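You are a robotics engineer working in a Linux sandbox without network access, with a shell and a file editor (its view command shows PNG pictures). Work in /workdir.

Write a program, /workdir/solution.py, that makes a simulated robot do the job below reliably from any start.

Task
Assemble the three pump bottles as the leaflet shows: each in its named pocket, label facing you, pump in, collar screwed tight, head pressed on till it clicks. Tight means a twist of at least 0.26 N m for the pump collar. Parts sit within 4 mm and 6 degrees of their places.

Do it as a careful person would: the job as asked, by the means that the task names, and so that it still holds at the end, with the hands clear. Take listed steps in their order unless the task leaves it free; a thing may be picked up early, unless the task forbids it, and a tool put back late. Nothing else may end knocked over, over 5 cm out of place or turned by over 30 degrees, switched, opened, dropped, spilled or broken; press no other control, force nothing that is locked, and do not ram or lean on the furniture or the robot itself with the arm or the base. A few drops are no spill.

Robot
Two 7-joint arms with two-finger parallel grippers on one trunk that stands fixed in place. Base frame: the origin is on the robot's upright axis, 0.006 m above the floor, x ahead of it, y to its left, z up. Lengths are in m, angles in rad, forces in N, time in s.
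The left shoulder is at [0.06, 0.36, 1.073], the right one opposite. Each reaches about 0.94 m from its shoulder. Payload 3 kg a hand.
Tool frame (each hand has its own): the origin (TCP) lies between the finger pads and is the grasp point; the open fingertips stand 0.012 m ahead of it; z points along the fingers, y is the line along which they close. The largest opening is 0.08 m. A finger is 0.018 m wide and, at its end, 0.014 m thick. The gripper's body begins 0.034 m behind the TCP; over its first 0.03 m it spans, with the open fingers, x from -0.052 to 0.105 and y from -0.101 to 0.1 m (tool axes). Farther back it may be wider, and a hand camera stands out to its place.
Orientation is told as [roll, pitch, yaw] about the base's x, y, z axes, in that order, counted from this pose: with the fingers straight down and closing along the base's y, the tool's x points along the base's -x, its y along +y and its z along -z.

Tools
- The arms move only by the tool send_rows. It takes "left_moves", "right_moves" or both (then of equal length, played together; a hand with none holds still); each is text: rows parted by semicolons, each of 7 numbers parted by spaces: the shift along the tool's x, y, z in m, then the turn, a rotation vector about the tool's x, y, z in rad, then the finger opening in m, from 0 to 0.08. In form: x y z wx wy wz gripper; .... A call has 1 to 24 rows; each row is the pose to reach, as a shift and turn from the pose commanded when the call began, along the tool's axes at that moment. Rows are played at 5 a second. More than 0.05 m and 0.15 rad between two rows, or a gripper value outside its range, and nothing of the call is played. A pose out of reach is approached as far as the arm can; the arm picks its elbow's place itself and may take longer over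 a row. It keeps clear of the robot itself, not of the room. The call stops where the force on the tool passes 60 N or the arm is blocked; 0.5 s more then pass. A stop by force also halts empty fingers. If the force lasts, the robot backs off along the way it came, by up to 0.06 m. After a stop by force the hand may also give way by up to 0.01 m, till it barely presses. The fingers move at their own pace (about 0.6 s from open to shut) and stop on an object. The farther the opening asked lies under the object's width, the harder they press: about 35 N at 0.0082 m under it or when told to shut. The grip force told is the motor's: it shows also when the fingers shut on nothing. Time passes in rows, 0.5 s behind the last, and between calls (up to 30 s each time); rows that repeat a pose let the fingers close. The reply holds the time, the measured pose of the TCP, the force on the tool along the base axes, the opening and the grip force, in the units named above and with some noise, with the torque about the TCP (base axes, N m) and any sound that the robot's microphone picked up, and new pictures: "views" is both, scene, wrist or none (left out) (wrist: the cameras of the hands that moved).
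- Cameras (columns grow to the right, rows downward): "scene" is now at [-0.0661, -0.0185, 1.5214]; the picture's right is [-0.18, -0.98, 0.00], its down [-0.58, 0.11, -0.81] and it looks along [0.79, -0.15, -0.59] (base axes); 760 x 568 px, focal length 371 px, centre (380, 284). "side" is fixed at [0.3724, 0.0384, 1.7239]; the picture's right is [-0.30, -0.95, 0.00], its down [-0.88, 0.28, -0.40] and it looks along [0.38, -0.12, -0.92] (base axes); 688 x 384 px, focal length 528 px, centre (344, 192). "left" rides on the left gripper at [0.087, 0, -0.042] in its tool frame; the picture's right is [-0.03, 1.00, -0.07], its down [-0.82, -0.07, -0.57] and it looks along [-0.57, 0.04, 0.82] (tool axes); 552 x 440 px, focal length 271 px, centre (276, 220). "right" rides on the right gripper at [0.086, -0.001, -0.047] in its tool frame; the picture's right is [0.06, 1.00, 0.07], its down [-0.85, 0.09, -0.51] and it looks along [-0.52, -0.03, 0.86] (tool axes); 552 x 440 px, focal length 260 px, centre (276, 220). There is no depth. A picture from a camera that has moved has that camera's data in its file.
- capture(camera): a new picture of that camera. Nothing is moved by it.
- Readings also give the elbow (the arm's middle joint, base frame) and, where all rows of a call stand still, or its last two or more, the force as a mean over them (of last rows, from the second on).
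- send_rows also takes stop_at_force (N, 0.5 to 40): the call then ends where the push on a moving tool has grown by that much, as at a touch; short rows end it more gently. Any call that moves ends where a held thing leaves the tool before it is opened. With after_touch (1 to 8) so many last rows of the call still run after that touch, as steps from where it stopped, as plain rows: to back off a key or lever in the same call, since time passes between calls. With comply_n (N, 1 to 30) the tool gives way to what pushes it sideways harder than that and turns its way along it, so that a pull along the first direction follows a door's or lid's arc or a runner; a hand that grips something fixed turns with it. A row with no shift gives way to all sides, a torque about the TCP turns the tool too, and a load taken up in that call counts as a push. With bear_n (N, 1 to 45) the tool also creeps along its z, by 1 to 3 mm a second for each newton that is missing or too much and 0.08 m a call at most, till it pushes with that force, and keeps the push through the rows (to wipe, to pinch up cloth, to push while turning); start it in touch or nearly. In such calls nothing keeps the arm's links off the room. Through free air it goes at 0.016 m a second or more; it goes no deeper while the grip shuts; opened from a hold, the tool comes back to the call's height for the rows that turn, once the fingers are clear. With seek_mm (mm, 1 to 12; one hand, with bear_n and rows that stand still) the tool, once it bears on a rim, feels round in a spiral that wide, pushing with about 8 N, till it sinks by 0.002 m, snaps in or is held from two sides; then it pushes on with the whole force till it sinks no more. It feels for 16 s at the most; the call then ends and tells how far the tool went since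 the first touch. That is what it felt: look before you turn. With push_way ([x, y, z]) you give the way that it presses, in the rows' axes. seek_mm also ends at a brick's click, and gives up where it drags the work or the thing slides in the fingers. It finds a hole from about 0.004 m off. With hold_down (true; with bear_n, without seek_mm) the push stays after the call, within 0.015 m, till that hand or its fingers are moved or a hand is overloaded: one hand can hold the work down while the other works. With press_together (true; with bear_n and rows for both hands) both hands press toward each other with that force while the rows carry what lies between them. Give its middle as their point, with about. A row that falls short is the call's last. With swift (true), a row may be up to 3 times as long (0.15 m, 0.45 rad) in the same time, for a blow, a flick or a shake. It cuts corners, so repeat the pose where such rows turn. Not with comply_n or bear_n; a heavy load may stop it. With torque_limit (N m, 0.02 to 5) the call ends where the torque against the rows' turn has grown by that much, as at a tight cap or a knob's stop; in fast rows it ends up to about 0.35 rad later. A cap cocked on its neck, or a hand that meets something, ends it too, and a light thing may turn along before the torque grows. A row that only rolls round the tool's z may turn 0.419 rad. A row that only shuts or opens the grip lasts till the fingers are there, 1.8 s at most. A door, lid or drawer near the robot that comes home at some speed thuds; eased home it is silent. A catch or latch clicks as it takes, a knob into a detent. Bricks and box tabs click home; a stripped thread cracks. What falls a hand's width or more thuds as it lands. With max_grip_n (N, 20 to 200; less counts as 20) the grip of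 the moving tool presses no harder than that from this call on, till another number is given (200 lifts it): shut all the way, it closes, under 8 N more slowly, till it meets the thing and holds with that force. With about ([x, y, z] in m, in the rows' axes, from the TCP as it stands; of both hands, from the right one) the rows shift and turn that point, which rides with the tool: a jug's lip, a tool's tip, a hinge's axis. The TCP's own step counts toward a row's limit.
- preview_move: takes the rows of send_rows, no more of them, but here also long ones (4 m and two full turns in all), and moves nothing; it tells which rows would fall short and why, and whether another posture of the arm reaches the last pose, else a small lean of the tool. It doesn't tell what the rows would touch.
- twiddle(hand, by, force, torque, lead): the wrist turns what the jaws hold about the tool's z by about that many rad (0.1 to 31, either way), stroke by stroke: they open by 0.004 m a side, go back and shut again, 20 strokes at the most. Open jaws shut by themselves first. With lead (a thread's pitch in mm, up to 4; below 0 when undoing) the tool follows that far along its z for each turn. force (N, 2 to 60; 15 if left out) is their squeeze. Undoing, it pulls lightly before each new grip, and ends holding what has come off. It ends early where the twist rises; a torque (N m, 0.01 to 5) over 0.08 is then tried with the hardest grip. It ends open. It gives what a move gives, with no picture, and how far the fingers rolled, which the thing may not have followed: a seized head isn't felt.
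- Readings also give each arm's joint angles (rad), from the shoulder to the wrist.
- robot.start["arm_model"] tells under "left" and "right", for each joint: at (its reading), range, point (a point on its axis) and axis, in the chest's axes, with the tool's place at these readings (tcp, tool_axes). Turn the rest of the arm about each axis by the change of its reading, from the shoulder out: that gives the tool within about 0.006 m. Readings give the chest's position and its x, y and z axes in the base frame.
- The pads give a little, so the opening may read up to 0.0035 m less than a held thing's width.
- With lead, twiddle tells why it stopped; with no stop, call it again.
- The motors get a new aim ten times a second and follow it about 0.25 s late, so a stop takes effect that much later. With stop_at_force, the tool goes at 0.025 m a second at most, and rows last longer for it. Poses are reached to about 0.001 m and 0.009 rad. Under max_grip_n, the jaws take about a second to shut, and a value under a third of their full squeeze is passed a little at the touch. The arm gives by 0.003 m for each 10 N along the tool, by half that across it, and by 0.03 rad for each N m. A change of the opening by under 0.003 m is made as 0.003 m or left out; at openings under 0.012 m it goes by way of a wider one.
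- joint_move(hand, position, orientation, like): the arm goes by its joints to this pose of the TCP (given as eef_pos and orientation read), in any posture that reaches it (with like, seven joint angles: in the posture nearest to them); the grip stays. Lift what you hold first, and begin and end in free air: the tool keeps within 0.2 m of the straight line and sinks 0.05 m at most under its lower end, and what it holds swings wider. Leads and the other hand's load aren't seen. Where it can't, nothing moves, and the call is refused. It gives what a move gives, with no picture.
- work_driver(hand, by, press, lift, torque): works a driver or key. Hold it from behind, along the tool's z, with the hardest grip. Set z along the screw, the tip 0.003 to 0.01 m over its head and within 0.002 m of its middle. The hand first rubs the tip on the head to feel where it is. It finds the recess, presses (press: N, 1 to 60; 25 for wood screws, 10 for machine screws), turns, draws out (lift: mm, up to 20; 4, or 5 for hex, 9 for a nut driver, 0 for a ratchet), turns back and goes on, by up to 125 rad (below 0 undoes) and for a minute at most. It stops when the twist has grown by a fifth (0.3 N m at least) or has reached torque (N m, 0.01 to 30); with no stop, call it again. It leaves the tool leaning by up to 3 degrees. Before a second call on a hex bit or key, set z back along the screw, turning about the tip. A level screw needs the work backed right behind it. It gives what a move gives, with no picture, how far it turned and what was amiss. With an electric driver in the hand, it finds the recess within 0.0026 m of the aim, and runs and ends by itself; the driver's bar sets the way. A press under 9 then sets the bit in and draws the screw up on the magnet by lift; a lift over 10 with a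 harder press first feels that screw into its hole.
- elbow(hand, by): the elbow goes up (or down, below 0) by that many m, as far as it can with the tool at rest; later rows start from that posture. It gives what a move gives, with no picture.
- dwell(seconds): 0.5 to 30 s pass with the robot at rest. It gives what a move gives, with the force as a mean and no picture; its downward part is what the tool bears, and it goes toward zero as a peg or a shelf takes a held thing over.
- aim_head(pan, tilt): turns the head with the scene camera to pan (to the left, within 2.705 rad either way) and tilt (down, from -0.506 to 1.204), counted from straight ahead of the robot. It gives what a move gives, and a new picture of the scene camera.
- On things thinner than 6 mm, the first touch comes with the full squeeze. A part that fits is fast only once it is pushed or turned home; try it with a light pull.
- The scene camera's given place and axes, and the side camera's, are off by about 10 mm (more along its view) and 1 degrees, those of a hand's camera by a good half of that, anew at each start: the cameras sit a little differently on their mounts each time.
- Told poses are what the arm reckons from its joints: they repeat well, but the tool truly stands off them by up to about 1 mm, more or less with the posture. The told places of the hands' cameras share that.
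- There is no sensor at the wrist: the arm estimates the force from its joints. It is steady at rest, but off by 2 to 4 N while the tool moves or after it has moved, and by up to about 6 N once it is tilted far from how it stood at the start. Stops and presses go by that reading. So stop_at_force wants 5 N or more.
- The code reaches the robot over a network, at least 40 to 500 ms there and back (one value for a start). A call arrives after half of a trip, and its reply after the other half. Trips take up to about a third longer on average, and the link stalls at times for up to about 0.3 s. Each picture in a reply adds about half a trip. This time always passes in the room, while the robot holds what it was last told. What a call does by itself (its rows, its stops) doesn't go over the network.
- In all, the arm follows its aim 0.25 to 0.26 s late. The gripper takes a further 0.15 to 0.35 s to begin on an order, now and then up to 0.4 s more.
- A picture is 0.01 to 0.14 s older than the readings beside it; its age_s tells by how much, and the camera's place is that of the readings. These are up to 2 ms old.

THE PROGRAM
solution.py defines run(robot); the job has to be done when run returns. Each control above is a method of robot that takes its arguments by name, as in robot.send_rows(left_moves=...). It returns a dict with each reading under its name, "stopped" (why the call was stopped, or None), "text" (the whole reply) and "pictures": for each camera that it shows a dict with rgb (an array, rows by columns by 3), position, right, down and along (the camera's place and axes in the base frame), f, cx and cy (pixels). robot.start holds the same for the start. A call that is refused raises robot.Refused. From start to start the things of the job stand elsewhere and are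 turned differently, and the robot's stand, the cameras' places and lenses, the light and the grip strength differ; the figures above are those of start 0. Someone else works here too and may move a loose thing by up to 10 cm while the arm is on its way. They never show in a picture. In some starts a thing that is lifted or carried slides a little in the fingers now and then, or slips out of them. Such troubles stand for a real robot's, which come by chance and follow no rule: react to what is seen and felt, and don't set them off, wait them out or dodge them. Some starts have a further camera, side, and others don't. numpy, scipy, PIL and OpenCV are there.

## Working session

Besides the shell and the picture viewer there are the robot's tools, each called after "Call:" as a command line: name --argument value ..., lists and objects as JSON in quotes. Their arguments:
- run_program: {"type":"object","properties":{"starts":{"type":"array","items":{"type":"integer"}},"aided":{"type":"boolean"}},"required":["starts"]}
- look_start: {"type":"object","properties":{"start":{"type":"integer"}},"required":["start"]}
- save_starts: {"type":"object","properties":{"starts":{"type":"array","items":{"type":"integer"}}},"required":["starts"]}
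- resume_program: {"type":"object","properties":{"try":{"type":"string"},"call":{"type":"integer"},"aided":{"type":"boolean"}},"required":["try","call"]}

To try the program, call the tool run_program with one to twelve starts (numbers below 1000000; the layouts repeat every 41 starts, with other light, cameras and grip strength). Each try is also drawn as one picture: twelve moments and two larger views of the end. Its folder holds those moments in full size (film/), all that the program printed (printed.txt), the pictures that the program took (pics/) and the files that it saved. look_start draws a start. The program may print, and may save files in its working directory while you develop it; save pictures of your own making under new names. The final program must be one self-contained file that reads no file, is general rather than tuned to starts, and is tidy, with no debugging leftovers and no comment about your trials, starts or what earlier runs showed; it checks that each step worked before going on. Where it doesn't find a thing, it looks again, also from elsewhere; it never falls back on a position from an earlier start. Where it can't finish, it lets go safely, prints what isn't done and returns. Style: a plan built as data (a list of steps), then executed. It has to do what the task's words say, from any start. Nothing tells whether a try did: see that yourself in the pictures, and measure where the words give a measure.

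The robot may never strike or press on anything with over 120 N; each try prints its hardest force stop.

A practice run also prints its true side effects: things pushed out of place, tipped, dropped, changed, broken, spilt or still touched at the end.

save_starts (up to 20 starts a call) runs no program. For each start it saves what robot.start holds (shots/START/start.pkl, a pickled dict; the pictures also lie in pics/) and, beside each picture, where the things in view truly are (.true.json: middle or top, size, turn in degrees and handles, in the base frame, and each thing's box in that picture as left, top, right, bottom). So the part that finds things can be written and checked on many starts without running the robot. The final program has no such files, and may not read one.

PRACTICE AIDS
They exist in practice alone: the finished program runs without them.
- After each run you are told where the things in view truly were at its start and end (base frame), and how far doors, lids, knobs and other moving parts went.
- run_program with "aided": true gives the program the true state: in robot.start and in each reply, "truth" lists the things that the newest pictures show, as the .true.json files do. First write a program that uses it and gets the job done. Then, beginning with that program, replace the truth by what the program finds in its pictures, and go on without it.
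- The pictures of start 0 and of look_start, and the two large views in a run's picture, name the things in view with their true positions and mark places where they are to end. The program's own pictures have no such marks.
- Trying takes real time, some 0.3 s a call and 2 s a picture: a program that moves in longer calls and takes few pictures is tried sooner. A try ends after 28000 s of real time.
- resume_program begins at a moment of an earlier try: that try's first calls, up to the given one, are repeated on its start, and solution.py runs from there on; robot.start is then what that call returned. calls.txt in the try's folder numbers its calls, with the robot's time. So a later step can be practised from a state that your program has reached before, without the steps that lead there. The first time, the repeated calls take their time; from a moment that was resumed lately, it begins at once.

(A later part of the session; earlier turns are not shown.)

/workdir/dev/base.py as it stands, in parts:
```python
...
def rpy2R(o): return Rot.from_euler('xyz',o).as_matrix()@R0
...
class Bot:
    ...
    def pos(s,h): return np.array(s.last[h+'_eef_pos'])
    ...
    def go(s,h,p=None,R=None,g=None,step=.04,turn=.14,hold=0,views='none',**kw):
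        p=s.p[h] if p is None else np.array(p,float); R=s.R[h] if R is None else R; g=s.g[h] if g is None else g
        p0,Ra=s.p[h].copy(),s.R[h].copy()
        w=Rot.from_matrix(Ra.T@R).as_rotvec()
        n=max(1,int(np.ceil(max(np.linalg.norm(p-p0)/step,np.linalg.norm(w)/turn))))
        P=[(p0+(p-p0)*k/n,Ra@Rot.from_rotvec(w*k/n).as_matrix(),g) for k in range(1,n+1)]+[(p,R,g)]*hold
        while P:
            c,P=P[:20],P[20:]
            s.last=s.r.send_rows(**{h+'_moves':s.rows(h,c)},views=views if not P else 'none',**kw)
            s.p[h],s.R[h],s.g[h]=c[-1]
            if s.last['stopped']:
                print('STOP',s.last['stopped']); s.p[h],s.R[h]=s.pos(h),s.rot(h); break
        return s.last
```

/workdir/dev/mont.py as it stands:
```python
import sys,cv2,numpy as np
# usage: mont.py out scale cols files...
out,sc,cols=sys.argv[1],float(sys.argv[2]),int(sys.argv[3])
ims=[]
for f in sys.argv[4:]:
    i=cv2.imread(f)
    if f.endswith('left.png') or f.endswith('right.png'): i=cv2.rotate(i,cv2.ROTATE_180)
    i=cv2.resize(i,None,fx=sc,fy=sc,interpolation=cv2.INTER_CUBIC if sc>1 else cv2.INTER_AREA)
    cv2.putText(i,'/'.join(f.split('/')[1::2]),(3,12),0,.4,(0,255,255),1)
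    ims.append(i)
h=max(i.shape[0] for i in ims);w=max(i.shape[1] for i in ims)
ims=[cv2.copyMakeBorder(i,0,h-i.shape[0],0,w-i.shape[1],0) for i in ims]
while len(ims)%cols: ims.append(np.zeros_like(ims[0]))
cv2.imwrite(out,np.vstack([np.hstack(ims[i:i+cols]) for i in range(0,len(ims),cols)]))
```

```bash
cd /workdir; python3 - <<'E'
import pickle,json,glob,numpy as np
for s in [0,41,82,4100,1,42,83,4101]:
    d=pickle.load(open(f'shots/{s}/start.pkl','rb'))
    things={}
    for f in glob.glob(f'shots/{s}/pics/*.true.json'):
        for t in json.load(open(f))['things']:
            things[(t['name'],tuple(t['centre']))]=t
    print(s,list(d['pictures']),d['left_eef_pos'],[(t['name'][:9],t['centre'],t['yaw'],t['tilt'],t['size'][0]) for k,t in sorted(things.items()) if k[0][:5] in('stone','brown') or k[0]=='pump head'][:5:2])
E
cat > dev/maps.py <<'E'
import pickle,cv2,numpy as np
ims=[]
res=.004
xs=np.arange(1.2,.45,-res); ys=np.arange(.8,-.6,-res)
for s in range(40):
    d=pickle.load(open(f'shots/{s}/start.pkl','rb')); c=d['pictures']['side']
    X,Y=np.meshgrid(xs,ys,indexing='ij'); P=np.stack([X,Y,X*0+.745],-1)-c['position']
    z=P@c['along']; u=P@c['right']/z*c['f']+c['cx']; v=P@c['down']/z*c['f']+c['cy']
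    im=cv2.remap(c['rgb'][...,::-1],u.astype('f4'),v.astype('f4'),cv2.INTER_LINEAR).copy()
    for y in(.36,-.36):
        cv2.circle(im,(int((.8-y)/res),int((1.2-.06)/res)),int(.79/res),(0,0,255),1)
    cv2.putText(im,str(s),(3,15),0,.5,(0,255,255),1)
    ims.append(im)
cv2.imwrite('view/a.png',np.vstack([np.hstack(ims[i:i+5]) for i in range(0,40,5)]))
E
python3 dev/maps.py
```

```text
0 ['scene', 'right', 'left', 'side'] [0.4796, 0.0743, 1.0507] [('brown sha', [0.772, 0.28, 0.792], -132.0, 0, 0.048), ('pump head', [0.563, -0.309, 0.748], -138.0, 0, 0.023), ('stone bot', [0.785, -0.058, 0.75], -173.0, 0, 0.241)]
41 ['scene', 'right', 'left', 'side'] [0.6708, 0.1637, 1.0876] [('brown sha', [0.772, 0.28, 0.792], -132.0, 0, 0.048), ('pump head', [0.563, -0.309, 0.748], -138.0, 0, 0.023), ('stone bot', [0.785, -0.058, 0.75], -173.0, 0, 0.241)]
82 ['scene', 'right', 'left', 'side'] [0.516, 0.0865, 1.0382] [('brown sha', [0.772, 0.28, 0.792], -132.0, 0, 0.048), ('pump head', [0.563, -0.309, 0.748], -138.0, 0, 0.023), ('stone bot', [0.785, -0.058, 0.75], -173.0, 0, 0.241)]
4100 ['scene', 'right', 'left', 'side'] [0.5975, 0.1539, 1.0695] [('brown sha', [0.772, 0.28, 0.792], -132.0, 0, 0.048), ('pump head', [0.563, -0.309, 0.748], -138.0, 0, 0.023), ('stone bot', [0.785, -0.058, 0.75], -173.0, 0, 0.241)]
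1 ['scene', 'right', 'left', 'side'] [0.5234, 0.2031, 1.1052] [('brown sha', [0.75, 0.302, 0.793], 54.0, 0, 0.049), ('pump head', [0.643, -0.29, 0.748], -10.0, 0, 0.024), ('stone bot', [0.823, 0.039, 0.75], -158.0, 0, 0.247)]
42 ['scene', 'right', 'left', 'side'] [0.5084, 0.1078, 1.0876] [('brown sha', [0.75, 0.302, 0.793], 54.0, 0, 0.049), ('pump head', [0.643, -0.29, 0.748], -10.0, 0, 0.024), ('stone bot', [0.823, 0.039, 0.75], -158.0, 0, 0.247)]
83 ['scene', 'right', 'left', 'side'] [0.503, 0.1416, 1.0544] [('brown sha', [0.75, 0.302, 0.793], 54.0, 0, 0.049), ('pump head', [0.643, -0.29, 0.748], -10.0, 0, 0.024), ('stone bot', [0.823, 0.039, 0.75], -158.0, 0, 0.247)]
4101 ['scene', 'right', 'left', 'side'] [0.5991, 0.2544, 1.0402] [('brown sha', [0.75, 0.302, 0.793], 54.0, 0, 0.049), ('pump head', [0.643, -0.29, 0.748], -10.0, 0, 0.024), ('stone bot', [0.823, 0.039, 0.75], -158.0, 0, 0.247)]
```

View /workdir/view/a.png

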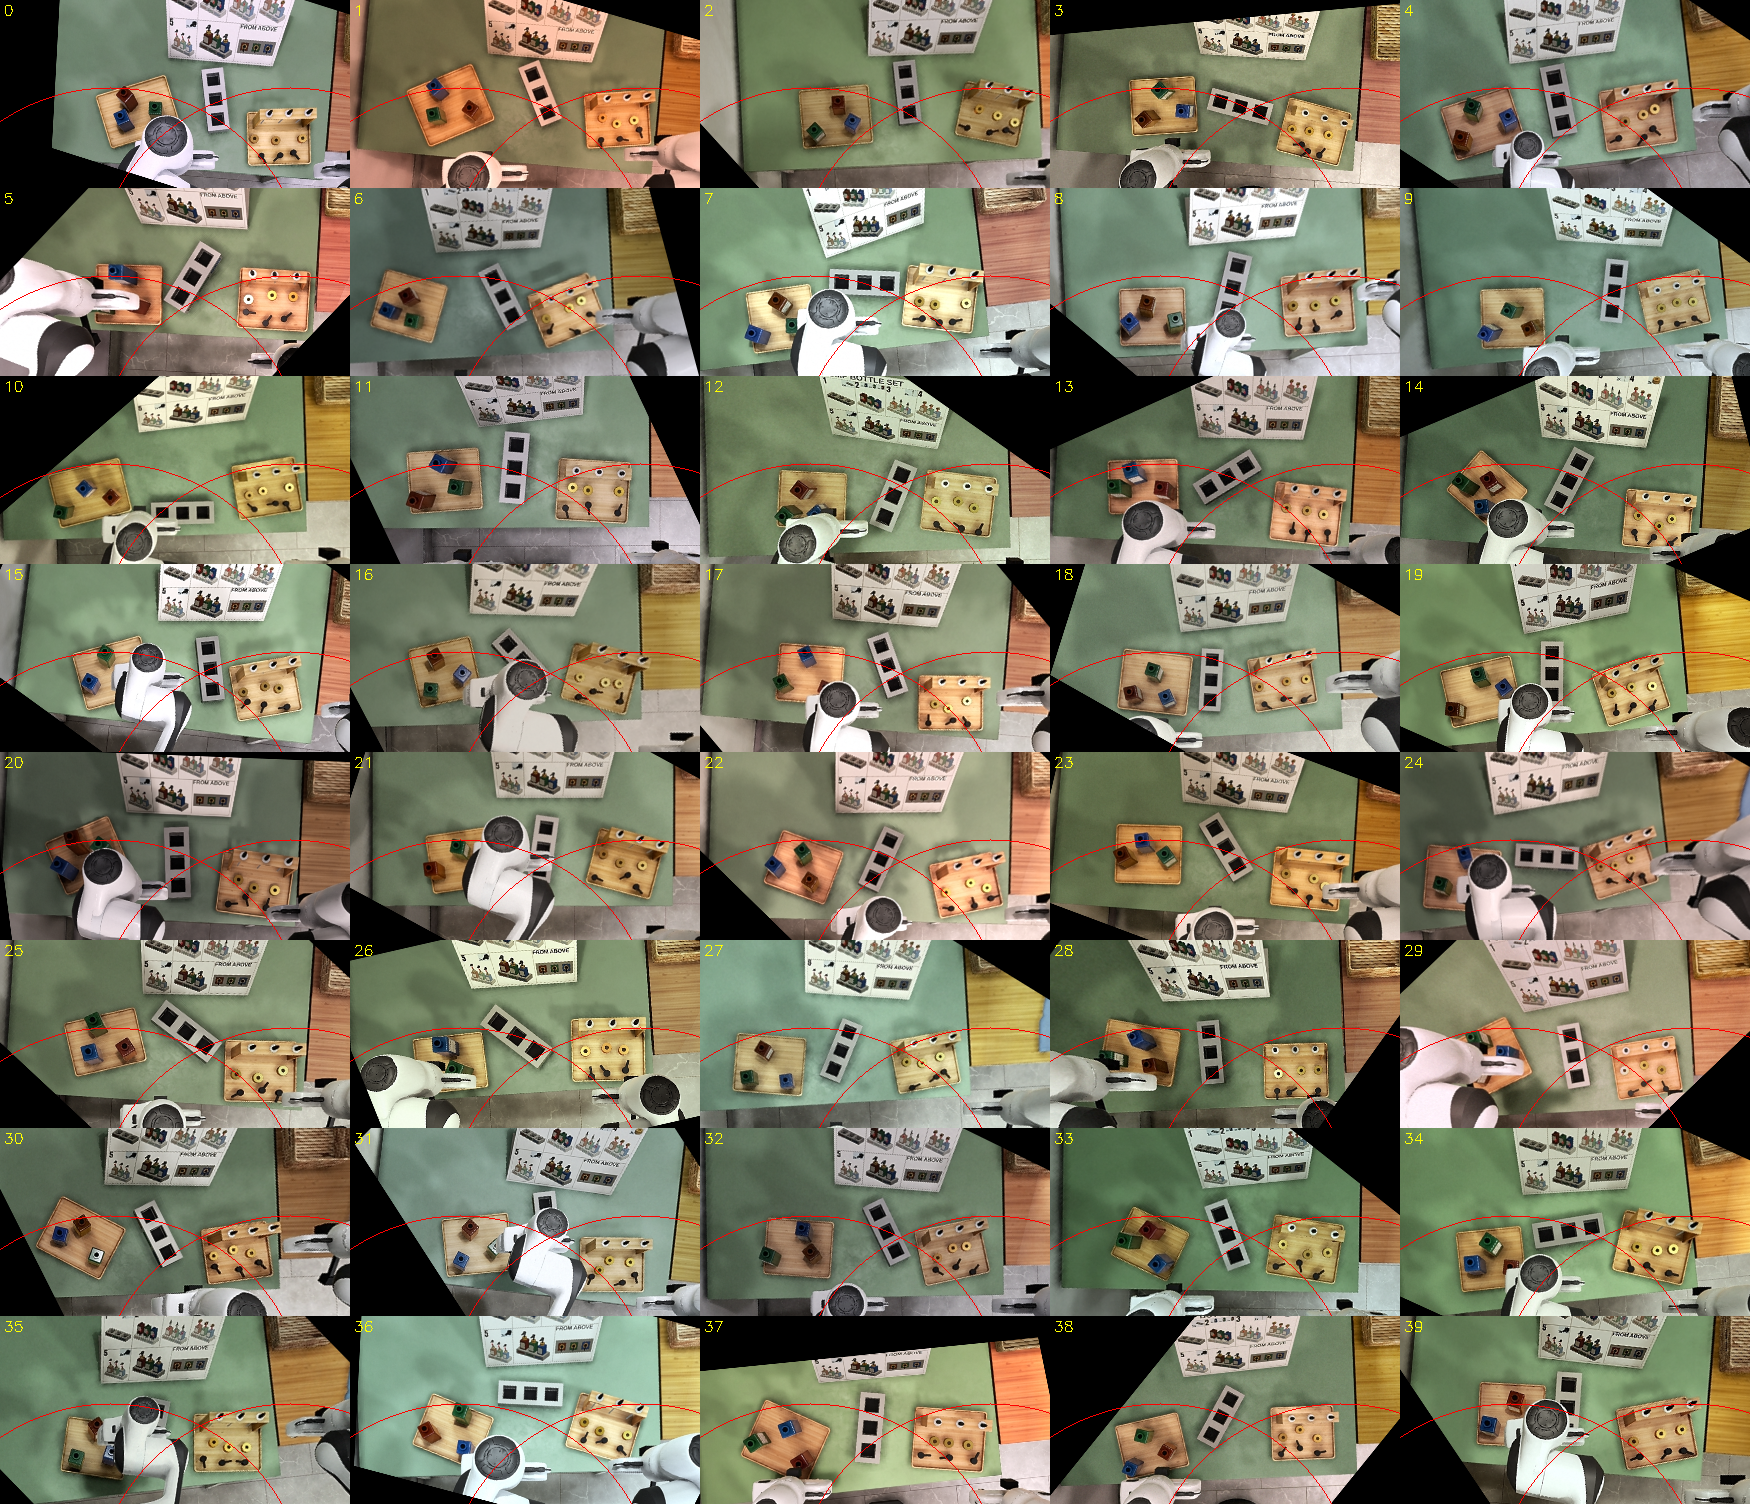

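```bash
cd /workdir; cat >> dev/base.py <<'E'
def brief(r,h,tag=''):
    known=('clock','left_','right_','chest','head pan','left joints','right joints')
    extra=[l for l in r['text'].split('\n') if not l.startswith(known)]
    print(tag,r['clock'],r[h+'_eef_pos'],r[h+'_orientation'],'F',r[h+'_ft_force'],'M',r[h+'_moment'],'w',r[h+'_width'],r[h+'_finger_force'],r['stopped'] or '',*extra)
def truth(robot,name=None,show=False):
    T={}
    for c in('side',):
        for t in robot.capture(camera=c)['truth']: T[(t['name'],tuple(t['centre']))]=t
    T=[t for t in T.values() if name is None or name in t['name']]
    if show:
        for t in T: print('  T',t['name'],t['centre'],t['yaw'],t['tilt'],t['foot_top_z'])
    return T
def Y(a): return rpy2R([0,0,a])
def U(a): return np.array([np.cos(a),np.sin(a),0])
Z=np.array([0,0,1.])
E
cat > dev/t2.py <<'E'
def run(robot):
    b=Bot(robot); h='right'
    H=truth(robot,'holder',1)[0]; hc=np.array(H['centre']); k=H['size'][0]/.26; top=H['foot_top_z'][1]
    a=np.radians(H['yaw'])+np.pi
    b.go('left',[.5,.5,1.05])
    g=hc-U(a+np.pi/2)*.0365*k; g[2]=top-.008
    brief(b.go(h,g+Z*.16,Y(a),.03),h)
    brief(b.go(h,g+Z*.04,views='wrist'),h)
    brief(b.go(h,g,stop_at_force=10),h)
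    brief(b.go(h,g=0,views='wrist'),h)
    brief(b.go(h,g+Z*.03,step=.005,hold=3,views='wrist'),h,'lift')
    truth(robot,'holder',1)
    t=np.array([.62,-.04,g[2]]); a2=np.pi/2
    t=t-U(a2+np.pi/2)*.0365*k
    brief(b.go(h,t+Z*.03,Y(a2),step=.01,turn=.08,hold=3,views='wrist'),h,'moved')
    truth(robot,'holder',1)
    brief(b.go(h,t,step=.005,hold=3),h,'down')
    truth(robot,'holder',1)
    c=np.array([.62,-.04,g[2]])
    for a3 in(a2-.1,a2-.2,a2-.3,a2-.2,a2-.1,a2):
        brief(b.go(h,c-U(a3+np.pi/2)*.0365*k,Y(a3),turn=.03),h,'drag')
        truth(robot,'holder',1)
    brief(b.go(h,g=.03),h)
    b.go(h,t+Z*.2)
E
cat dev/base.py dev/t2.py > solution.py
```

```text
(no output)
```

Call:
run_program --starts '[0]' --aided true

```text
start 0: the program ran to its end; ended at 40 s after 27 calls; force stops 0; side effects: none; picture: runs/006_start0/film.png
truly, at the start (base frame, m): stone bottle holder middle [0.785, -0.058, 0.75], turned -173.0 degrees; brown shampoo bottle middle [0.772, 0.28, 0.792], turned -132.0 degrees; pump with dip tube middle [0.699, -0.242, 0.812], turned -168.0 degrees; green conditioner bottle middle [0.723, 0.168, 0.792], turned 88.0 degrees; pump with dip tube middle [0.701, -0.312, 0.812], turned 41.0 degrees; blue body wash bottle middle [0.689, 0.291, 0.792], turned 114.0 degrees; pump with dip tube middle [0.703, -0.381, 0.812], turned -120.0 degrees; pump collar middle [0.636, -0.215, 0.746], turned -24.0 degrees; pump head middle [0.559, -0.249, 0.748], turned -59.0 degrees; pump collar middle [0.63, -0.301, 0.746], turned -149.0 degrees; pump head middle [0.563, -0.309, 0.748], turned -138.0 degrees; pump collar middle [0.639, -0.406, 0.746], turned -142.0 degrees; pump head middle [0.573, -0.377, 0.748], turned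 -50.0 degrees; pump tray middle [0.641, -0.314, 0.789], turned -88.0 degrees; bottle tray middle [0.741, 0.248, 0.742], turned -73.0 degrees
truly, at the end (base frame, m): stone bottle holder middle [0.619, -0.041, 0.75], turned -90.0 degrees; brown shampoo bottle middle [0.772, 0.28, 0.792], turned -132.0 degrees; pump with dip tube middle [0.699, -0.242, 0.812], turned -168.0 degrees; green conditioner bottle middle [0.723, 0.168, 0.792], turned 88.0 degrees; pump with dip tube middle [0.701, -0.312, 0.812], turned 41.0 degrees; blue body wash bottle middle [0.689, 0.291, 0.792], turned 114.0 degrees; pump with dip tube middle [0.703, -0.381, 0.812], turned -120.0 degrees; pump collar middle [0.636, -0.215, 0.746], turned -24.0 degrees; pump head middle [0.559, -0.249, 0.748], turned -59.0 degrees; pump collar middle [0.63, -0.301, 0.746], turned -149.0 degrees; pump head middle [0.563, -0.309, 0.748], turned -138.0 degrees; pump collar middle [0.639, -0.406, 0.746], turned -142.0 degrees; pump head middle [0.573, -0.377, 0.748], turned -50.0 degrees; pump tray middle [0.641, -0.314, 0.789], turned -88.0 degrees; bottle tray middle [0.741, 0.248, 0.742], turned -73.0 degrees; pump bottle leaflet middle [1.042, -0.086, 0.866], turned -94.0 degrees
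  T stone bottle holder [0.785, -0.058, 0.75] -173.0 0 [0.734, 0.767]
 7.0 [0.7887, -0.0929, 0.9205] [0.0, -0.002, 0.119] F [0.0, 1.1, 2.0] M [-0.23, 0.1, -0.03] w 0.0304 0.0 
 9.1 [0.7893, -0.0912, 0.8001] [0.0, -0.002, 0.119] F [-0.3, 0.2, 0.3] M [-0.17, -0.2, -0.05] w 0.0304 0.1 
 11.4 [0.7891, -0.0911, 0.7595] [0.0, 0.0, 0.119] F [-0.1, 0.0, 0.7] M [-0.08, -0.01, -0.09] w 0.0304 0.1 
 12.5 [0.7891, -0.0912, 0.7595] [-0.002, 0.0, 0.124] F [0.0, -0.9, 0.2] M [-0.03, -0.06, -0.15] w 0.0178 35.2 
lift 15.3 [0.7891, -0.0915, 0.7891] [-0.002, 0.002, 0.124] F [-0.6, -0.8, -5.8] M [-0.26, -0.11, -0.06] w 0.0178 35.3 
  T stone bottle holder [0.785, -0.058, 0.78] -173.0 0 [0.763, 0.797]
moved 21.5 [0.6541, -0.0397, 0.7896] [0.002, -0.003, 1.566] F [-0.4, 0.6, -6.1] M [-0.21, -0.27, -0.13] w 0.0178 34.9 
  T stone bottle holder [0.62, -0.04, 0.78] -90.0 0 [0.763, 0.798]
down 25.3 [0.654, -0.0397, 0.7596] [-0.002, -0.002, 1.574] F [0.4, -0.5, -5.1] M [0.03, -0.08, 0.0] w 0.0178 34.8 
  T stone bottle holder [0.62, -0.041, 0.75] -90.0 0 [0.734, 0.767]
drag 27.1 [0.6534, -0.0432, 0.7595] [0.0, -0.003, 1.475] F [-0.1, 0.5, -2.4] M [-0.01, 0.06, -0.11] w 0.0178 35.0 
  T stone bottle holder [0.62, -0.041, 0.75] -96.0 0 [0.734, 0.767]
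drag 28.9 [0.6528, -0.0472, 0.7595] [0.0, -0.002, 1.372] F [-0.1, 0.4, -2.4] M [-0.16, 0.13, -0.11] w 0.0178 34.9 
  T stone bottle holder [0.62, -0.041, 0.75] -101.0 0 [0.734, 0.767]
drag 30.6 [0.652, -0.0497, 0.7595] [0.0, -0.003, 1.274] F [-0.8, -0.6, -2.4] M [-0.17, -0.14, -0.19] w 0.0178 34.7 
  T stone bottle holder [0.62, -0.041, 0.75] -107.0 0 [0.734, 0.767]
drag 32.4 [0.6531, -0.0471, 0.7597] [0.0, -0.003, 1.366] F [-0.1, 0.4, -1.9] M [-0.12, -0.16, -0.24] w 0.0178 34.7 
  T stone bottle holder [0.62, -0.041, 0.75] -102.0 0 [0.734, 0.767]
drag 34.1 [0.653, -0.0434, 0.7598] [0.0, 0.001, 1.468] F [-1.0, -0.5, 1.1] M [-0.07, 0.35, -0.09] w 0.0178 35.2 
  T stone bottle holder [0.62, -0.041, 0.75] -96.0 0 [0.734, 0.767]
drag 35.9 [0.6532, -0.0399, 0.7596] [0.0, 0.0, 1.567] F [-0.8, -0.1, -2.7] M [-0.25, 0.11, -0.25] w 0.0178 35.2 
  T stone bottle holder [0.619, -0.041, 0.75] -90.0 0 [0.734, 0.767]
 38.3 [0.6531, -0.0401, 0.7599] [-0.002, 0.0, 1.569] F [-0.4, -0.8, 1.2] M [0.04, 0.01, -0.19] w 0.03 0.1
```

```bash
cd /workdir; ls runs; cat runs/*_start0/printed.txt | head -14
```

```text
003_start3
004_start10
006_start0
  T stone bottle holder [0.785, -0.058, 0.75] -173.0 0 [0.734, 0.767]
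 7.0 [0.7887, -0.0929, 0.9205] [0.0, -0.002, 0.119] F [0.0, 1.1, 2.0] M [-0.23, 0.1, -0.03] w 0.0304 0.0 
 9.1 [0.7893, -0.0912, 0.8001] [0.0, -0.002, 0.119] F [-0.3, 0.2, 0.3] M [-0.17, -0.2, -0.05] w 0.0304 0.1 
 11.4 [0.7891, -0.0911, 0.7595] [0.0, 0.0, 0.119] F [-0.1, 0.0, 0.7] M [-0.08, -0.01, -0.09] w 0.0304 0.1 
 12.5 [0.7891, -0.0912, 0.7595] [-0.002, 0.0, 0.124] F [0.0, -0.9, 0.2] M [-0.03, -0.06, -0.15] w 0.0178 35.2 
lift 15.3 [0.7891, -0.0915, 0.7891] [-0.002, 0.002, 0.124] F [-0.6, -0.8, -5.8] M [-0.26, -0.11, -0.06] w 0.0178 35.3 
  T stone bottle holder [0.785, -0.058, 0.78] -173.0 0 [0.763, 0.797]
moved 21.5 [0.6541, -0.0397, 0.7896] [0.002, -0.003, 1.566] F [-0.4, 0.6, -6.1] M [-0.21, -0.27, -0.13] w 0.0178 34.9 
  T stone bottle holder [0.62, -0.04, 0.78] -90.0 0 [0.763, 0.798]
down 25.3 [0.654, -0.0397, 0.7596] [-0.002, -0.002, 1.574] F [0.4, -0.5, -5.1] M [0.03, -0.08, 0.0] w 0.0178 34.8 
  T stone bottle holder [0.62, -0.041, 0.75] -90.0 0 [0.734, 0.767]
drag 27.1 [0.6534, -0.0432, 0.7595] [0.0, -0.003, 1.475] F [-0.1, 0.5, -2.4] M [-0.01, 0.06, -0.11] w 0.0178 35.0 
  T stone bottle holder [0.62, -0.041, 0.75] -96.0 0 [0.734, 0.767]
drag 28.9 [0.6528, -0.0472, 0.7595] [0.0, -0.002, 1.372] F [-0.1, 0.4, -2.4] M [-0.16, 0.13, -0.11] w 0.0178 34.9 
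```

```bash
cd /workdir; cat > dev/t3.py <<'E'
def run(robot):
    b=Bot(robot); h='left'
    b.go('right',[.45,-.45,1.05],Y(0))
    T=truth(robot)
    H=[t for t in T if 'holder' in t['name']][0]; hc=np.array(H['centre']); k=H['size'][0]/.26; top=H['foot_top_z'][1]
    ax=U(np.radians(H['yaw']))
    for i,(n,py) in enumerate([('brown',-90),('green',0),('blue',0)]):
        B=[t for t in T if n in t['name']][0]; c=np.array(B['centre']); c[2]=B['foot_top_z'][1]-.024
        y=py-(H['yaw']-B['yaw']); y=(y+230)%360-230
        b.go(h,[*b.p[h][:2],1.0]); b.go(h,R=Y(np.radians(-60)))
        brief(b.go(h,[*c[:2],1.0],Y(np.radians(y)),.07),h,n)
        b.go(h,c+Z*.06,views='wrist')
        b.go(h,c,step=.02)
        brief(b.go(h,g=0,views='wrist'),h,'grip')
        brief(b.go(h,c+Z*.15,hold=3),h,'lift')
        t=hc+ax*(i-1)*.08*k; t[2]=top+c[2]-B['foot_top_z'][0]
        b.go(h,[*t[:2],c[2]+.15],Y(np.radians(py)))
        brief(b.go(h,t+Z*.01,views='wrist'),h,'over')
        truth(robot,n,1)
        brief(b.go(h,t-Z*.035,step=.004,stop_at_force=8,views='wrist'),h,'in %.4f'%t[2])
        truth(robot,n,1)
        if b.pos(h)[2]>t[2]-.01:
            brief(b.go(h,hold=3,bear_n=8,seek_mm=4),h,'seek'); b.p[h]=b.pos(h)
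        brief(b.go(h,g=.06),h,'open')
        b.go(h,b.p[h]+Z*.1,views='wrist')
        truth(robot,n,1)
    b.go(h,[.45,.45,1.05],Y(0))
    truth(robot,'holder',1)
E
cat dev/base.py dev/t3.py > solution.py
```

```text
(no output)
```

Call:
resume_program --try "006_start0" --call 27 --aided true

```text
start 0: the program ran to its end; ended at 128 s after 51 calls; force stops 0; side effects: none; picture: runs/007_start0/film.png
truly, at the start (base frame, m): stone bottle holder middle [0.785, -0.058, 0.75], turned -173.0 degrees; brown shampoo bottle middle [0.772, 0.28, 0.792], turned -132.0 degrees; pump with dip tube middle [0.699, -0.242, 0.812], turned -168.0 degrees; green conditioner bottle middle [0.723, 0.168, 0.792], turned 88.0 degrees; pump with dip tube middle [0.701, -0.312, 0.812], turned 41.0 degrees; blue body wash bottle middle [0.689, 0.291, 0.792], turned 114.0 degrees; pump with dip tube middle [0.703, -0.381, 0.812], turned -120.0 degrees; pump collar middle [0.636, -0.215, 0.746], turned -24.0 degrees; pump head middle [0.559, -0.249, 0.748], turned -59.0 degrees; pump collar middle [0.63, -0.301, 0.746], turned -149.0 degrees; pump head middle [0.563, -0.309, 0.748], turned -138.0 degrees; pump collar middle [0.639, -0.406, 0.746], turned -142.0 degrees; pump head middle [0.573, -0.377, 0.748], turned -50.0 degrees; pump tray middle [0.641, -0.314, 0.789], turned -88.0 degrees; bottle tray middle [0.741, 0.248, 0.742], turned -73.0 degrees
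truly, at the end (base frame, m): stone bottle holder middle [0.62, -0.042, 0.75], turned -90.0 degrees; brown shampoo bottle middle [0.924, 0.181, 0.766], turned 75.0 degrees; pump with dip tube middle [0.699, -0.242, 0.812], turned -168.0 degrees; green conditioner bottle middle [0.771, 0.334, 0.792], turned 175.0 degrees; pump with dip tube middle [0.701, -0.312, 0.812], turned 41.0 degrees; blue body wash bottle middle [0.675, 0.331, 0.792], turned -171.0 degrees; pump with dip tube middle [0.703, -0.381, 0.812], turned -120.0 degrees; pump collar middle [0.636, -0.215, 0.746], turned -24.0 degrees; pump head middle [0.559, -0.249, 0.748], turned -59.0 degrees; pump collar middle [0.63, -0.301, 0.746], turned -149.0 degrees; pump head middle [0.563, -0.309, 0.748], turned -138.0 degrees; pump collar middle [0.639, -0.406, 0.746], turned -142.0 degrees; pump head middle [0.573, -0.377, 0.748], turned -50.0 degrees; pump tray middle [0.641, -0.314, 0.789], turned -88.0 degrees
0038, -0.0239] stopped in row 4 (left hand): it sank and bears again, or is held from two sides; the commanded pose is now the measured one
open 70.9 [0.6189, 0.0367, 0.8266] [0.009, 0.007, -1.571] F [0.1, 0.4, -0.4] M [-0.09, 0.02, 0.01] w 0.0601 0.0 
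  T brown shampoo bottle [0.625, 0.037, 0.897] -90.0 0 [0.843, 0.951]
green 79.2 [0.7232, 0.1682, 0.9994] [-0.002, 0.0, 3.103] F [-1.7, 0.3, 3.1] M [-0.03, -0.22, -0.1] w 0.07 0.1 
grip 83.7 [0.7229, 0.1678, 0.8218] [-0.002, 0.0, 3.107] F [1.5, 0.3, 1.5] M [-0.07, 0.19, 0.1] w 0.0 27.2 
lift 85.9 [0.7232, 0.1686, 0.9714] [-0.002, 0.0, 3.107] F [-0.5, 1.4, 0.8] M [-0.27, -0.09, -0.12] w 0.0 27.2 
over 91.6 [0.6711, 0.0648, 0.8602] [0.0, 0.0, 1.573] F [1.2, 1.0, 1.2] M [-0.18, 0.06, 0.02] w 0.0 26.5 
  T green conditioner bottle [0.771, 0.334, 0.792] 175.0 0 [0.739, 0.846]
in 0.8500 95.1 [0.6718, 0.065, 0.815] [0.0, 0.002, 1.573] F [-0.3, 1.3, 1.7] M [-0.25, -0.09, 0.03] w 0.0 26.8 
  T green conditioner bottle [0.771, 0.334, 0.792] 175.0 0 [0.739, 0.846]
open 96.9 [0.6719, 0.0651, 0.8151] [0.0, 0.002, 1.573] F [-0.4, 1.4, 1.9] M [-0.26, -0.1, 0.04] w 0.0601 0.0 
  T green conditioner bottle [0.771, 0.334, 0.792] 175.0 0 [0.739, 0.846]
blue 102.4 [0.6704, 0.0646, 1.0] [0.0, 0.002, 1.573] F [0.6, 2.6, 1.6] M [-0.3, 0.19, 0.06] w 0.0703 0.1  left hand out of reach, approached as far as the arm can: row 1 (row 1: joint 7 at its end (1 is at the shoulder); short by 0.027 m and 0.14 rad)
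grip 106.8 [0.6708, 0.0642, 0.8214] [0.0, 0.002, 1.573] F [-1.4, 0.7, 1.6] M [-0.01, -0.12, 0.11] w 0.0 26.9 
lift 109.0 [0.6705, 0.0649, 0.9718] [0.0, 0.002, 1.573] F [0.0, -0.4, 1.3] M [0.01, -0.06, -0.05] w 0.0 27.2 
STOP stopped in row 19 (left hand): the arm was blocked; the commanded pose is now the measured one
over 116.5 [0.619, -0.1145, 0.8603] [0.004, 0.004, -2.433] F [-0.5, 0.6, 1.3] M [-0.16, -0.08, -0.1] w 0.0 27.3  the left forearm leant on something, up to 13 N stops so far: 1
  T blue body wash bottle [0.675, 0.331, 0.792] -171.0 0 [0.739, 0.846]
in 0.8500 120.0 [0.6197, -0.1142, 0.815] [0.005, 0.005, -2.433] F [-0.1, 0.9, 1.5] M [-0.15, -0.08, 0.14] w 0.0 26.6  stops so far: 1
  T blue body wash bottle [0.675, 0.331, 0.792] -171.0 0 [0.739, 0.846]
open 121.8 [0.6198, -0.1141, 0.8149] [0.005, 0.005, -2.433] F [-0.1, 0.8, 1.2] M [-0.14, -0.08, 0.13] w 0.0597 0.1  stops so far: 1
  T blue body wash bottle [0.675, 0.331, 0.792] -171.0 0 [0.739, 0.846]
  T stone bottle holder [0.62, -0.042, 0.75] -90.0 0 [0.734, 0.767]
```

```bash
cd /workdir; cat runs/007_start0/printed.txt | head -10; ls runs/007_start0/pics | grep -v json | tr '\n' ' '; ls runs/007_start0/film
```

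```text
brown 49.5 [0.7721, 0.28, 1.0002] [-0.003, 0.004, -2.306] F [-1.2, 1.3, 1.1] M [-0.4, -0.11, -0.05] w 0.07 0.0 
grip 54.4 [0.7721, 0.2807, 0.8228] [0.0, 0.005, -2.3] F [-0.1, 0.2, 2.3] M [-0.02, -0.1, 0.09] w 0.0482 34.7 
lift 56.6 [0.7721, 0.2805, 0.9725] [0.0, 0.005, -2.3] F [0.6, 2.1, -0.4] M [-0.37, -0.03, 0.05] w 0.0482 34.8 
over 60.2 [0.6193, 0.0341, 0.8602] [0.003, -0.002, -1.573] F [-0.6, 0.3, 1.8] M [-0.15, -0.05, 0.07] w 0.0482 34.8 
  T brown shampoo bottle [0.619, 0.033, 0.83] -90.0 0 [0.776, 0.884]
STOP stopped in row 5 (left hand): the force on the tool changed by as much as was asked; the commanded pose now lies on the row's line, as far along as the tool got
in 0.8500 62.3 [0.6197, 0.033, 0.8507] [0.003, 0.0, -1.573] F [-0.4, -0.1, 1.3] M [-0.06, -0.17, 0.06] w 0.0482 34.6 stopped in row 5 (left hand): the force on the tool changed by as much as was asked; the commanded pose now lies on the row's line, as far along as the tool got stopped in row 5 (left hand): the force on the tool changed by as much as was asked; the commanded pose now lies on the row's line, as far along as the tool got
  T brown shampoo bottle [0.62, 0.032, 0.821] -90.0 0 [0.767, 0.875]
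STOP stopped in row 4 (left hand): it sank and bears again, or is held from two sides; the commanded pose is now the measured one
seek 69.7 [0.6188, 0.0366, 0.8267] [0.011, 0.007, -1.573] F [1.2, 1.0, 0.5] M [-0.17, 0.08, 0.03] w 0.0479 35.5 stopped in row 4 (left hand): it sank and bears again, or is held from two sides; the commanded pose is now the measured one the left tool went since the first touch: [-0.0012, 0.0038, -0.0239] stopped in row 4 (left hand): it sank and bears again, or is held from two sides; the commanded pose is now the measured one
037_side.png 042_left.png 044_left.png 048_left.png 049_side.png 050_left.png 052_side.png 056_left.png 057_side.png 062_left.png 065_left.png 070_left.png 072_side.png 073_left.png 074_side.png 077_left.png 078_side.png 083_left.png 085_left.png 089_left.png 091_side.png 092_left.png 093_side.png 095_left.png 097_side.png 099_side.png 00_0s.png
01_13s.png
02_25s.png
03_36s.png
04_50s.png
05_62s.png
06_70s.png
07_80s.png
08_92s.png
09_102s.png
10_116s.png
11_128s.png
```

View /workdir/runs/007_start0/film.png

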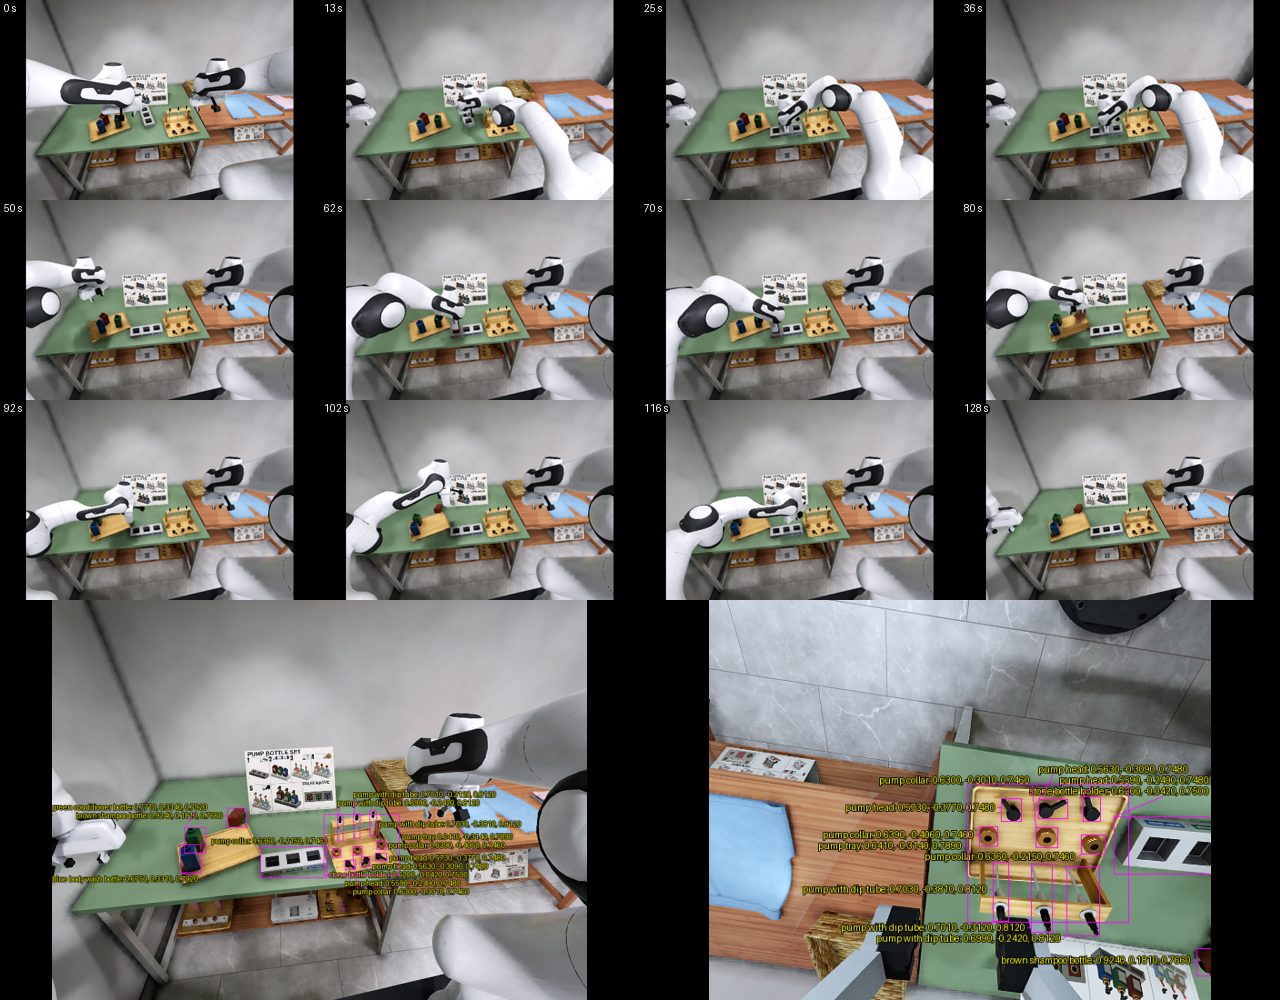

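```bash
cd /workdir; P=runs/007_start0/pics; python3 dev/mont.py view/a.png 1 3 $P/042_left.png $P/044_left.png $P/048_left.png $P/056_left.png $P/057_side.png runs/007_start0/film/06_70s.png; cat runs/007_start0/calls.txt | sed -n 1,22p
```

```text
1 0.1 s capture
2 3.1 s send_rows
3 7.0 s send_rows
4 9.1 s send_rows
5 11.4 s send_rows
6 12.5 s send_rows
7 15.3 s send_rows
8 15.6 s capture
9 20.4 s send_rows
10 21.5 s send_rows
11 21.7 s capture
12 25.3 s send_rows
13 25.5 s capture
14 27.1 s send_rows
15 27.2 s capture
16 28.9 s send_rows
17 29.0 s capture
18 30.6 s send_rows
19 30.8 s capture
20 32.4 s send_rows
21 32.5 s capture
22 34.1 s send_rows
```

View /workdir/view/a.png

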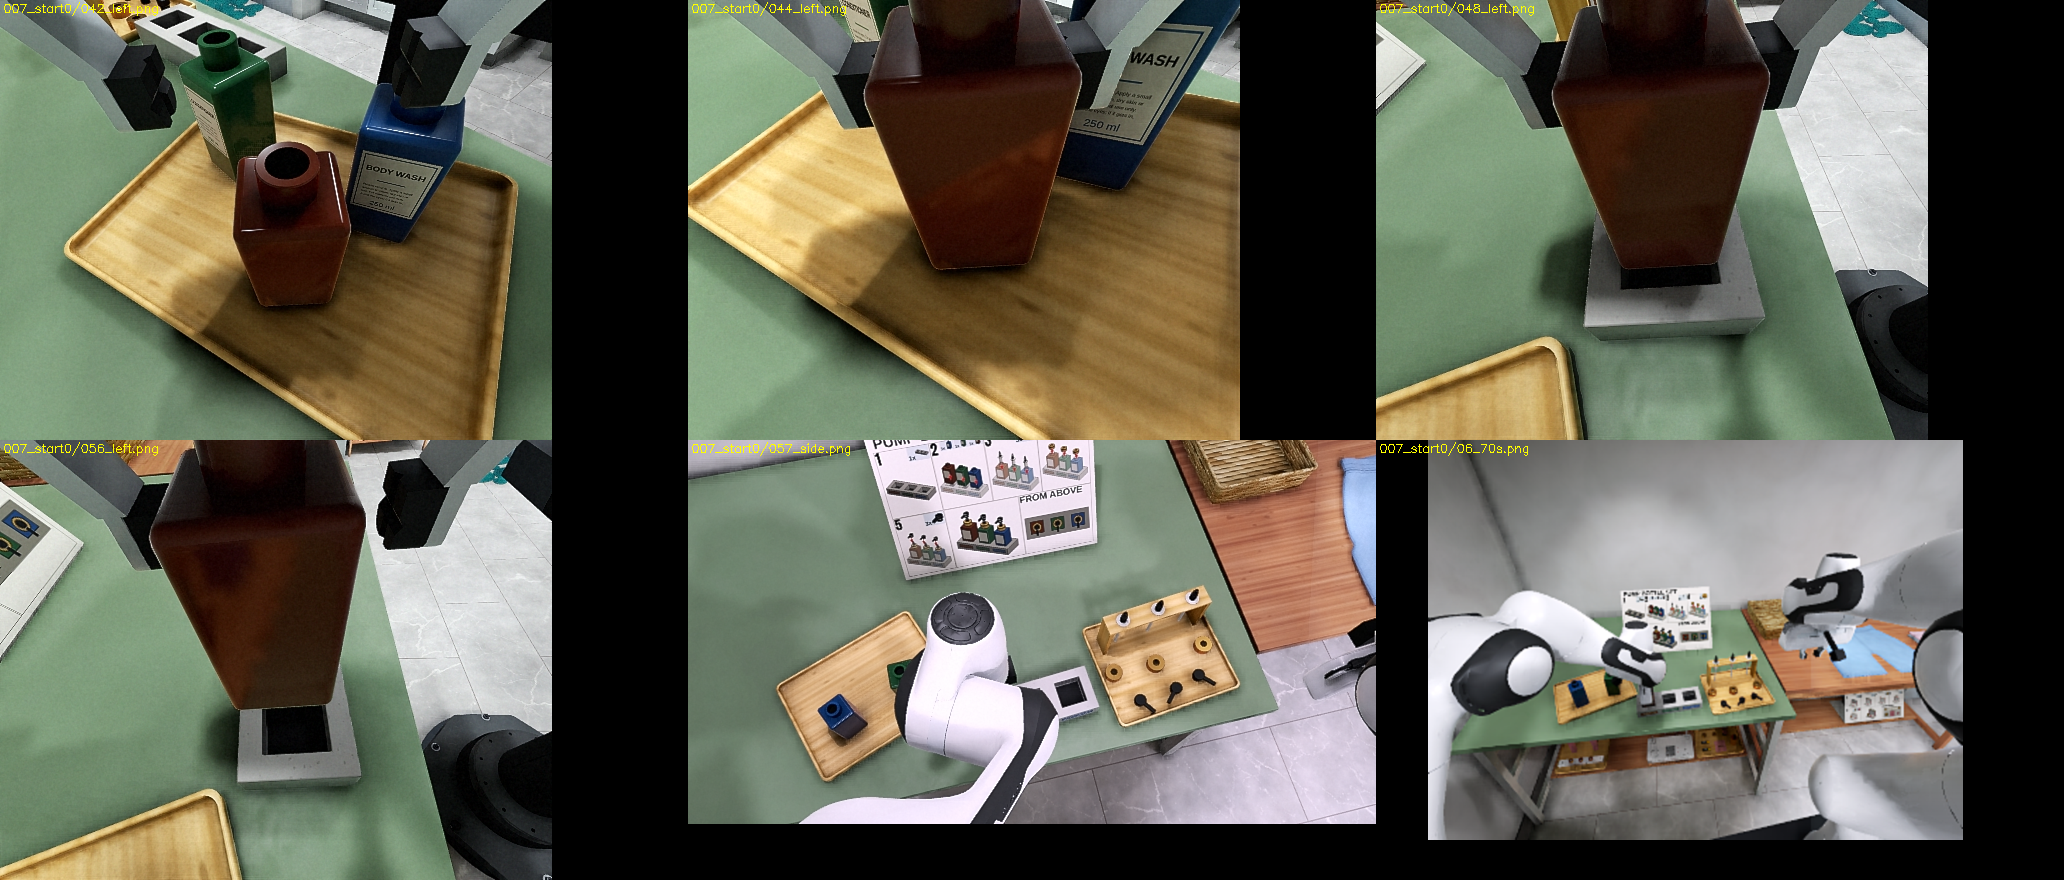

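```bash
cd /workdir; P=runs/007_start0/pics; python3 dev/mont.py view/a.png 1 3 runs/007_start0/film/07_80s.png $P/062_left.png $P/072_side.png; python3 -c "
import cv2,numpy as np
a=cv2.imread('$P/056_left.png')[::-1,::-1][0:170,80:480]; b=cv2.imread('$P/042_left.png')[::-1,::-1][0:170,80:480]
i=np.hstack([a,b]); i=(255*(i/255.)**.5).astype('u1'); i=cv2.resize(i,None,fx=2.5,fy=2.5,interpolation=cv2.INTER_CUBIC)
m=cv2.imread('view/a.png'); i=cv2.copyMakeBorder(i,0,0,0,m.shape[1]-i.shape[1],0)
cv2.imwrite('view/a.png',np.vstack([m,i]))"
```

```text
(no output)
```

View /workdir/view/a.png

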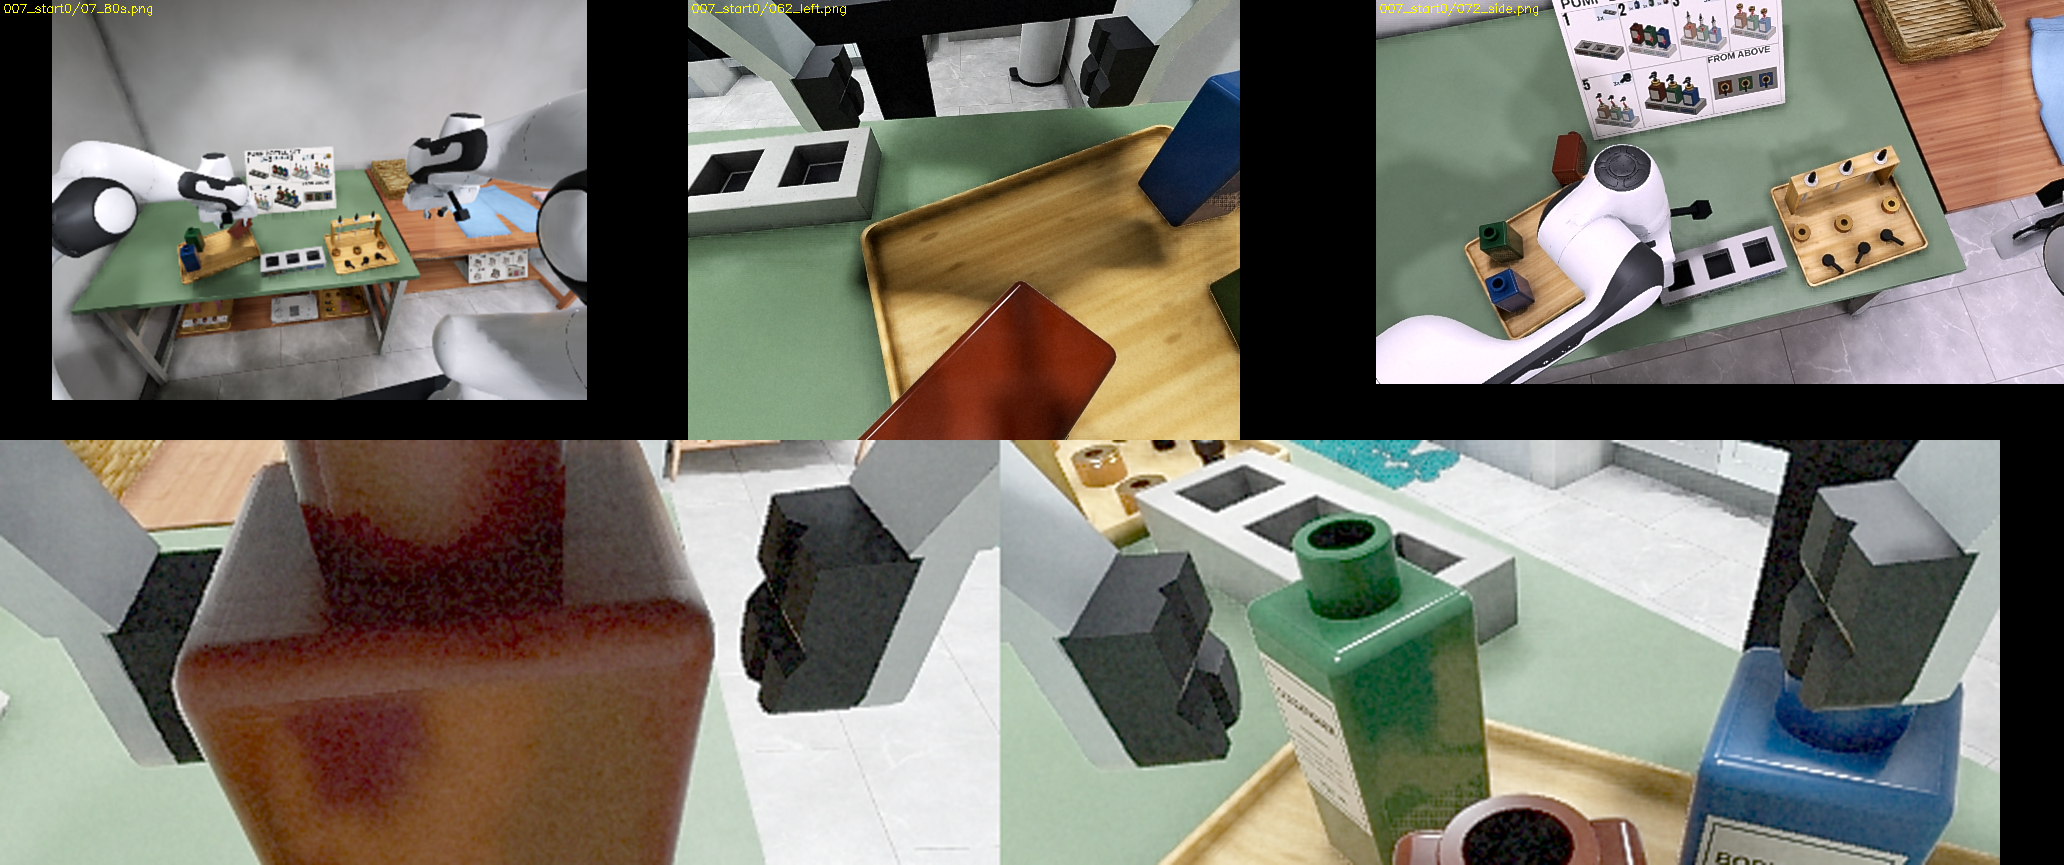

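```bash
cd /workdir; sed -n 38,46p runs/007_start0/calls.txt; sed -i "s/for t in T: print('  T',t\['name'\]/for t in T: print('  T',t['name'][:12]/; s/r\['stopped'\] or '',\*extra)/*[e[:150] for e in extra])/; s/print('STOP',s.last\['stopped'\]); //" dev/base.py; cat > dev/t4.py <<'E'
def run(robot):
    b=Bot(robot); h='left'; b.g[h]=0
    def show():
        for t in truth(robot):
            if 'brown' in t['name'] or 'holder' in t['name']: print('  T',t['name'][:6],t['centre'],t['yaw'],t['tilt'])
    show()
    brief(b.go(h,g=.06,views='wrist'),h,'open'); show()
    brief(b.go(h,g=.08,views='wrist'),h,'open'); show()
    brief(b.go(h,b.p[h]+Z*.016,views='wrist'),h,'up'); show()
    robot.dwell(seconds=5); show()
    brief(b.go(h,g=0,views='wrist'),h,'neck'); show()
    brief(b.go(h,b.p[h]+Z*.01),h,'up'); show()
    brief(b.go(h,b.p[h]-Z*.01),h,'dn')
    brief(b.go(h,g=.04,views='wrist'),h,'open'); show()
    brief(b.go(h,b.p[h]+Z*.02),h,'up'); show()
E
cat dev/base.py dev/t4.py > solution.py
```

```text
38 60.2 s send_rows
39 60.5 s capture
40 62.3 s send_rows
41 62.6 s capture
42 69.7 s send_rows
43 70.9 s send_rows
44 72.2 s send_rows
45 72.5 s capture
46 73.8 s send_rows
```

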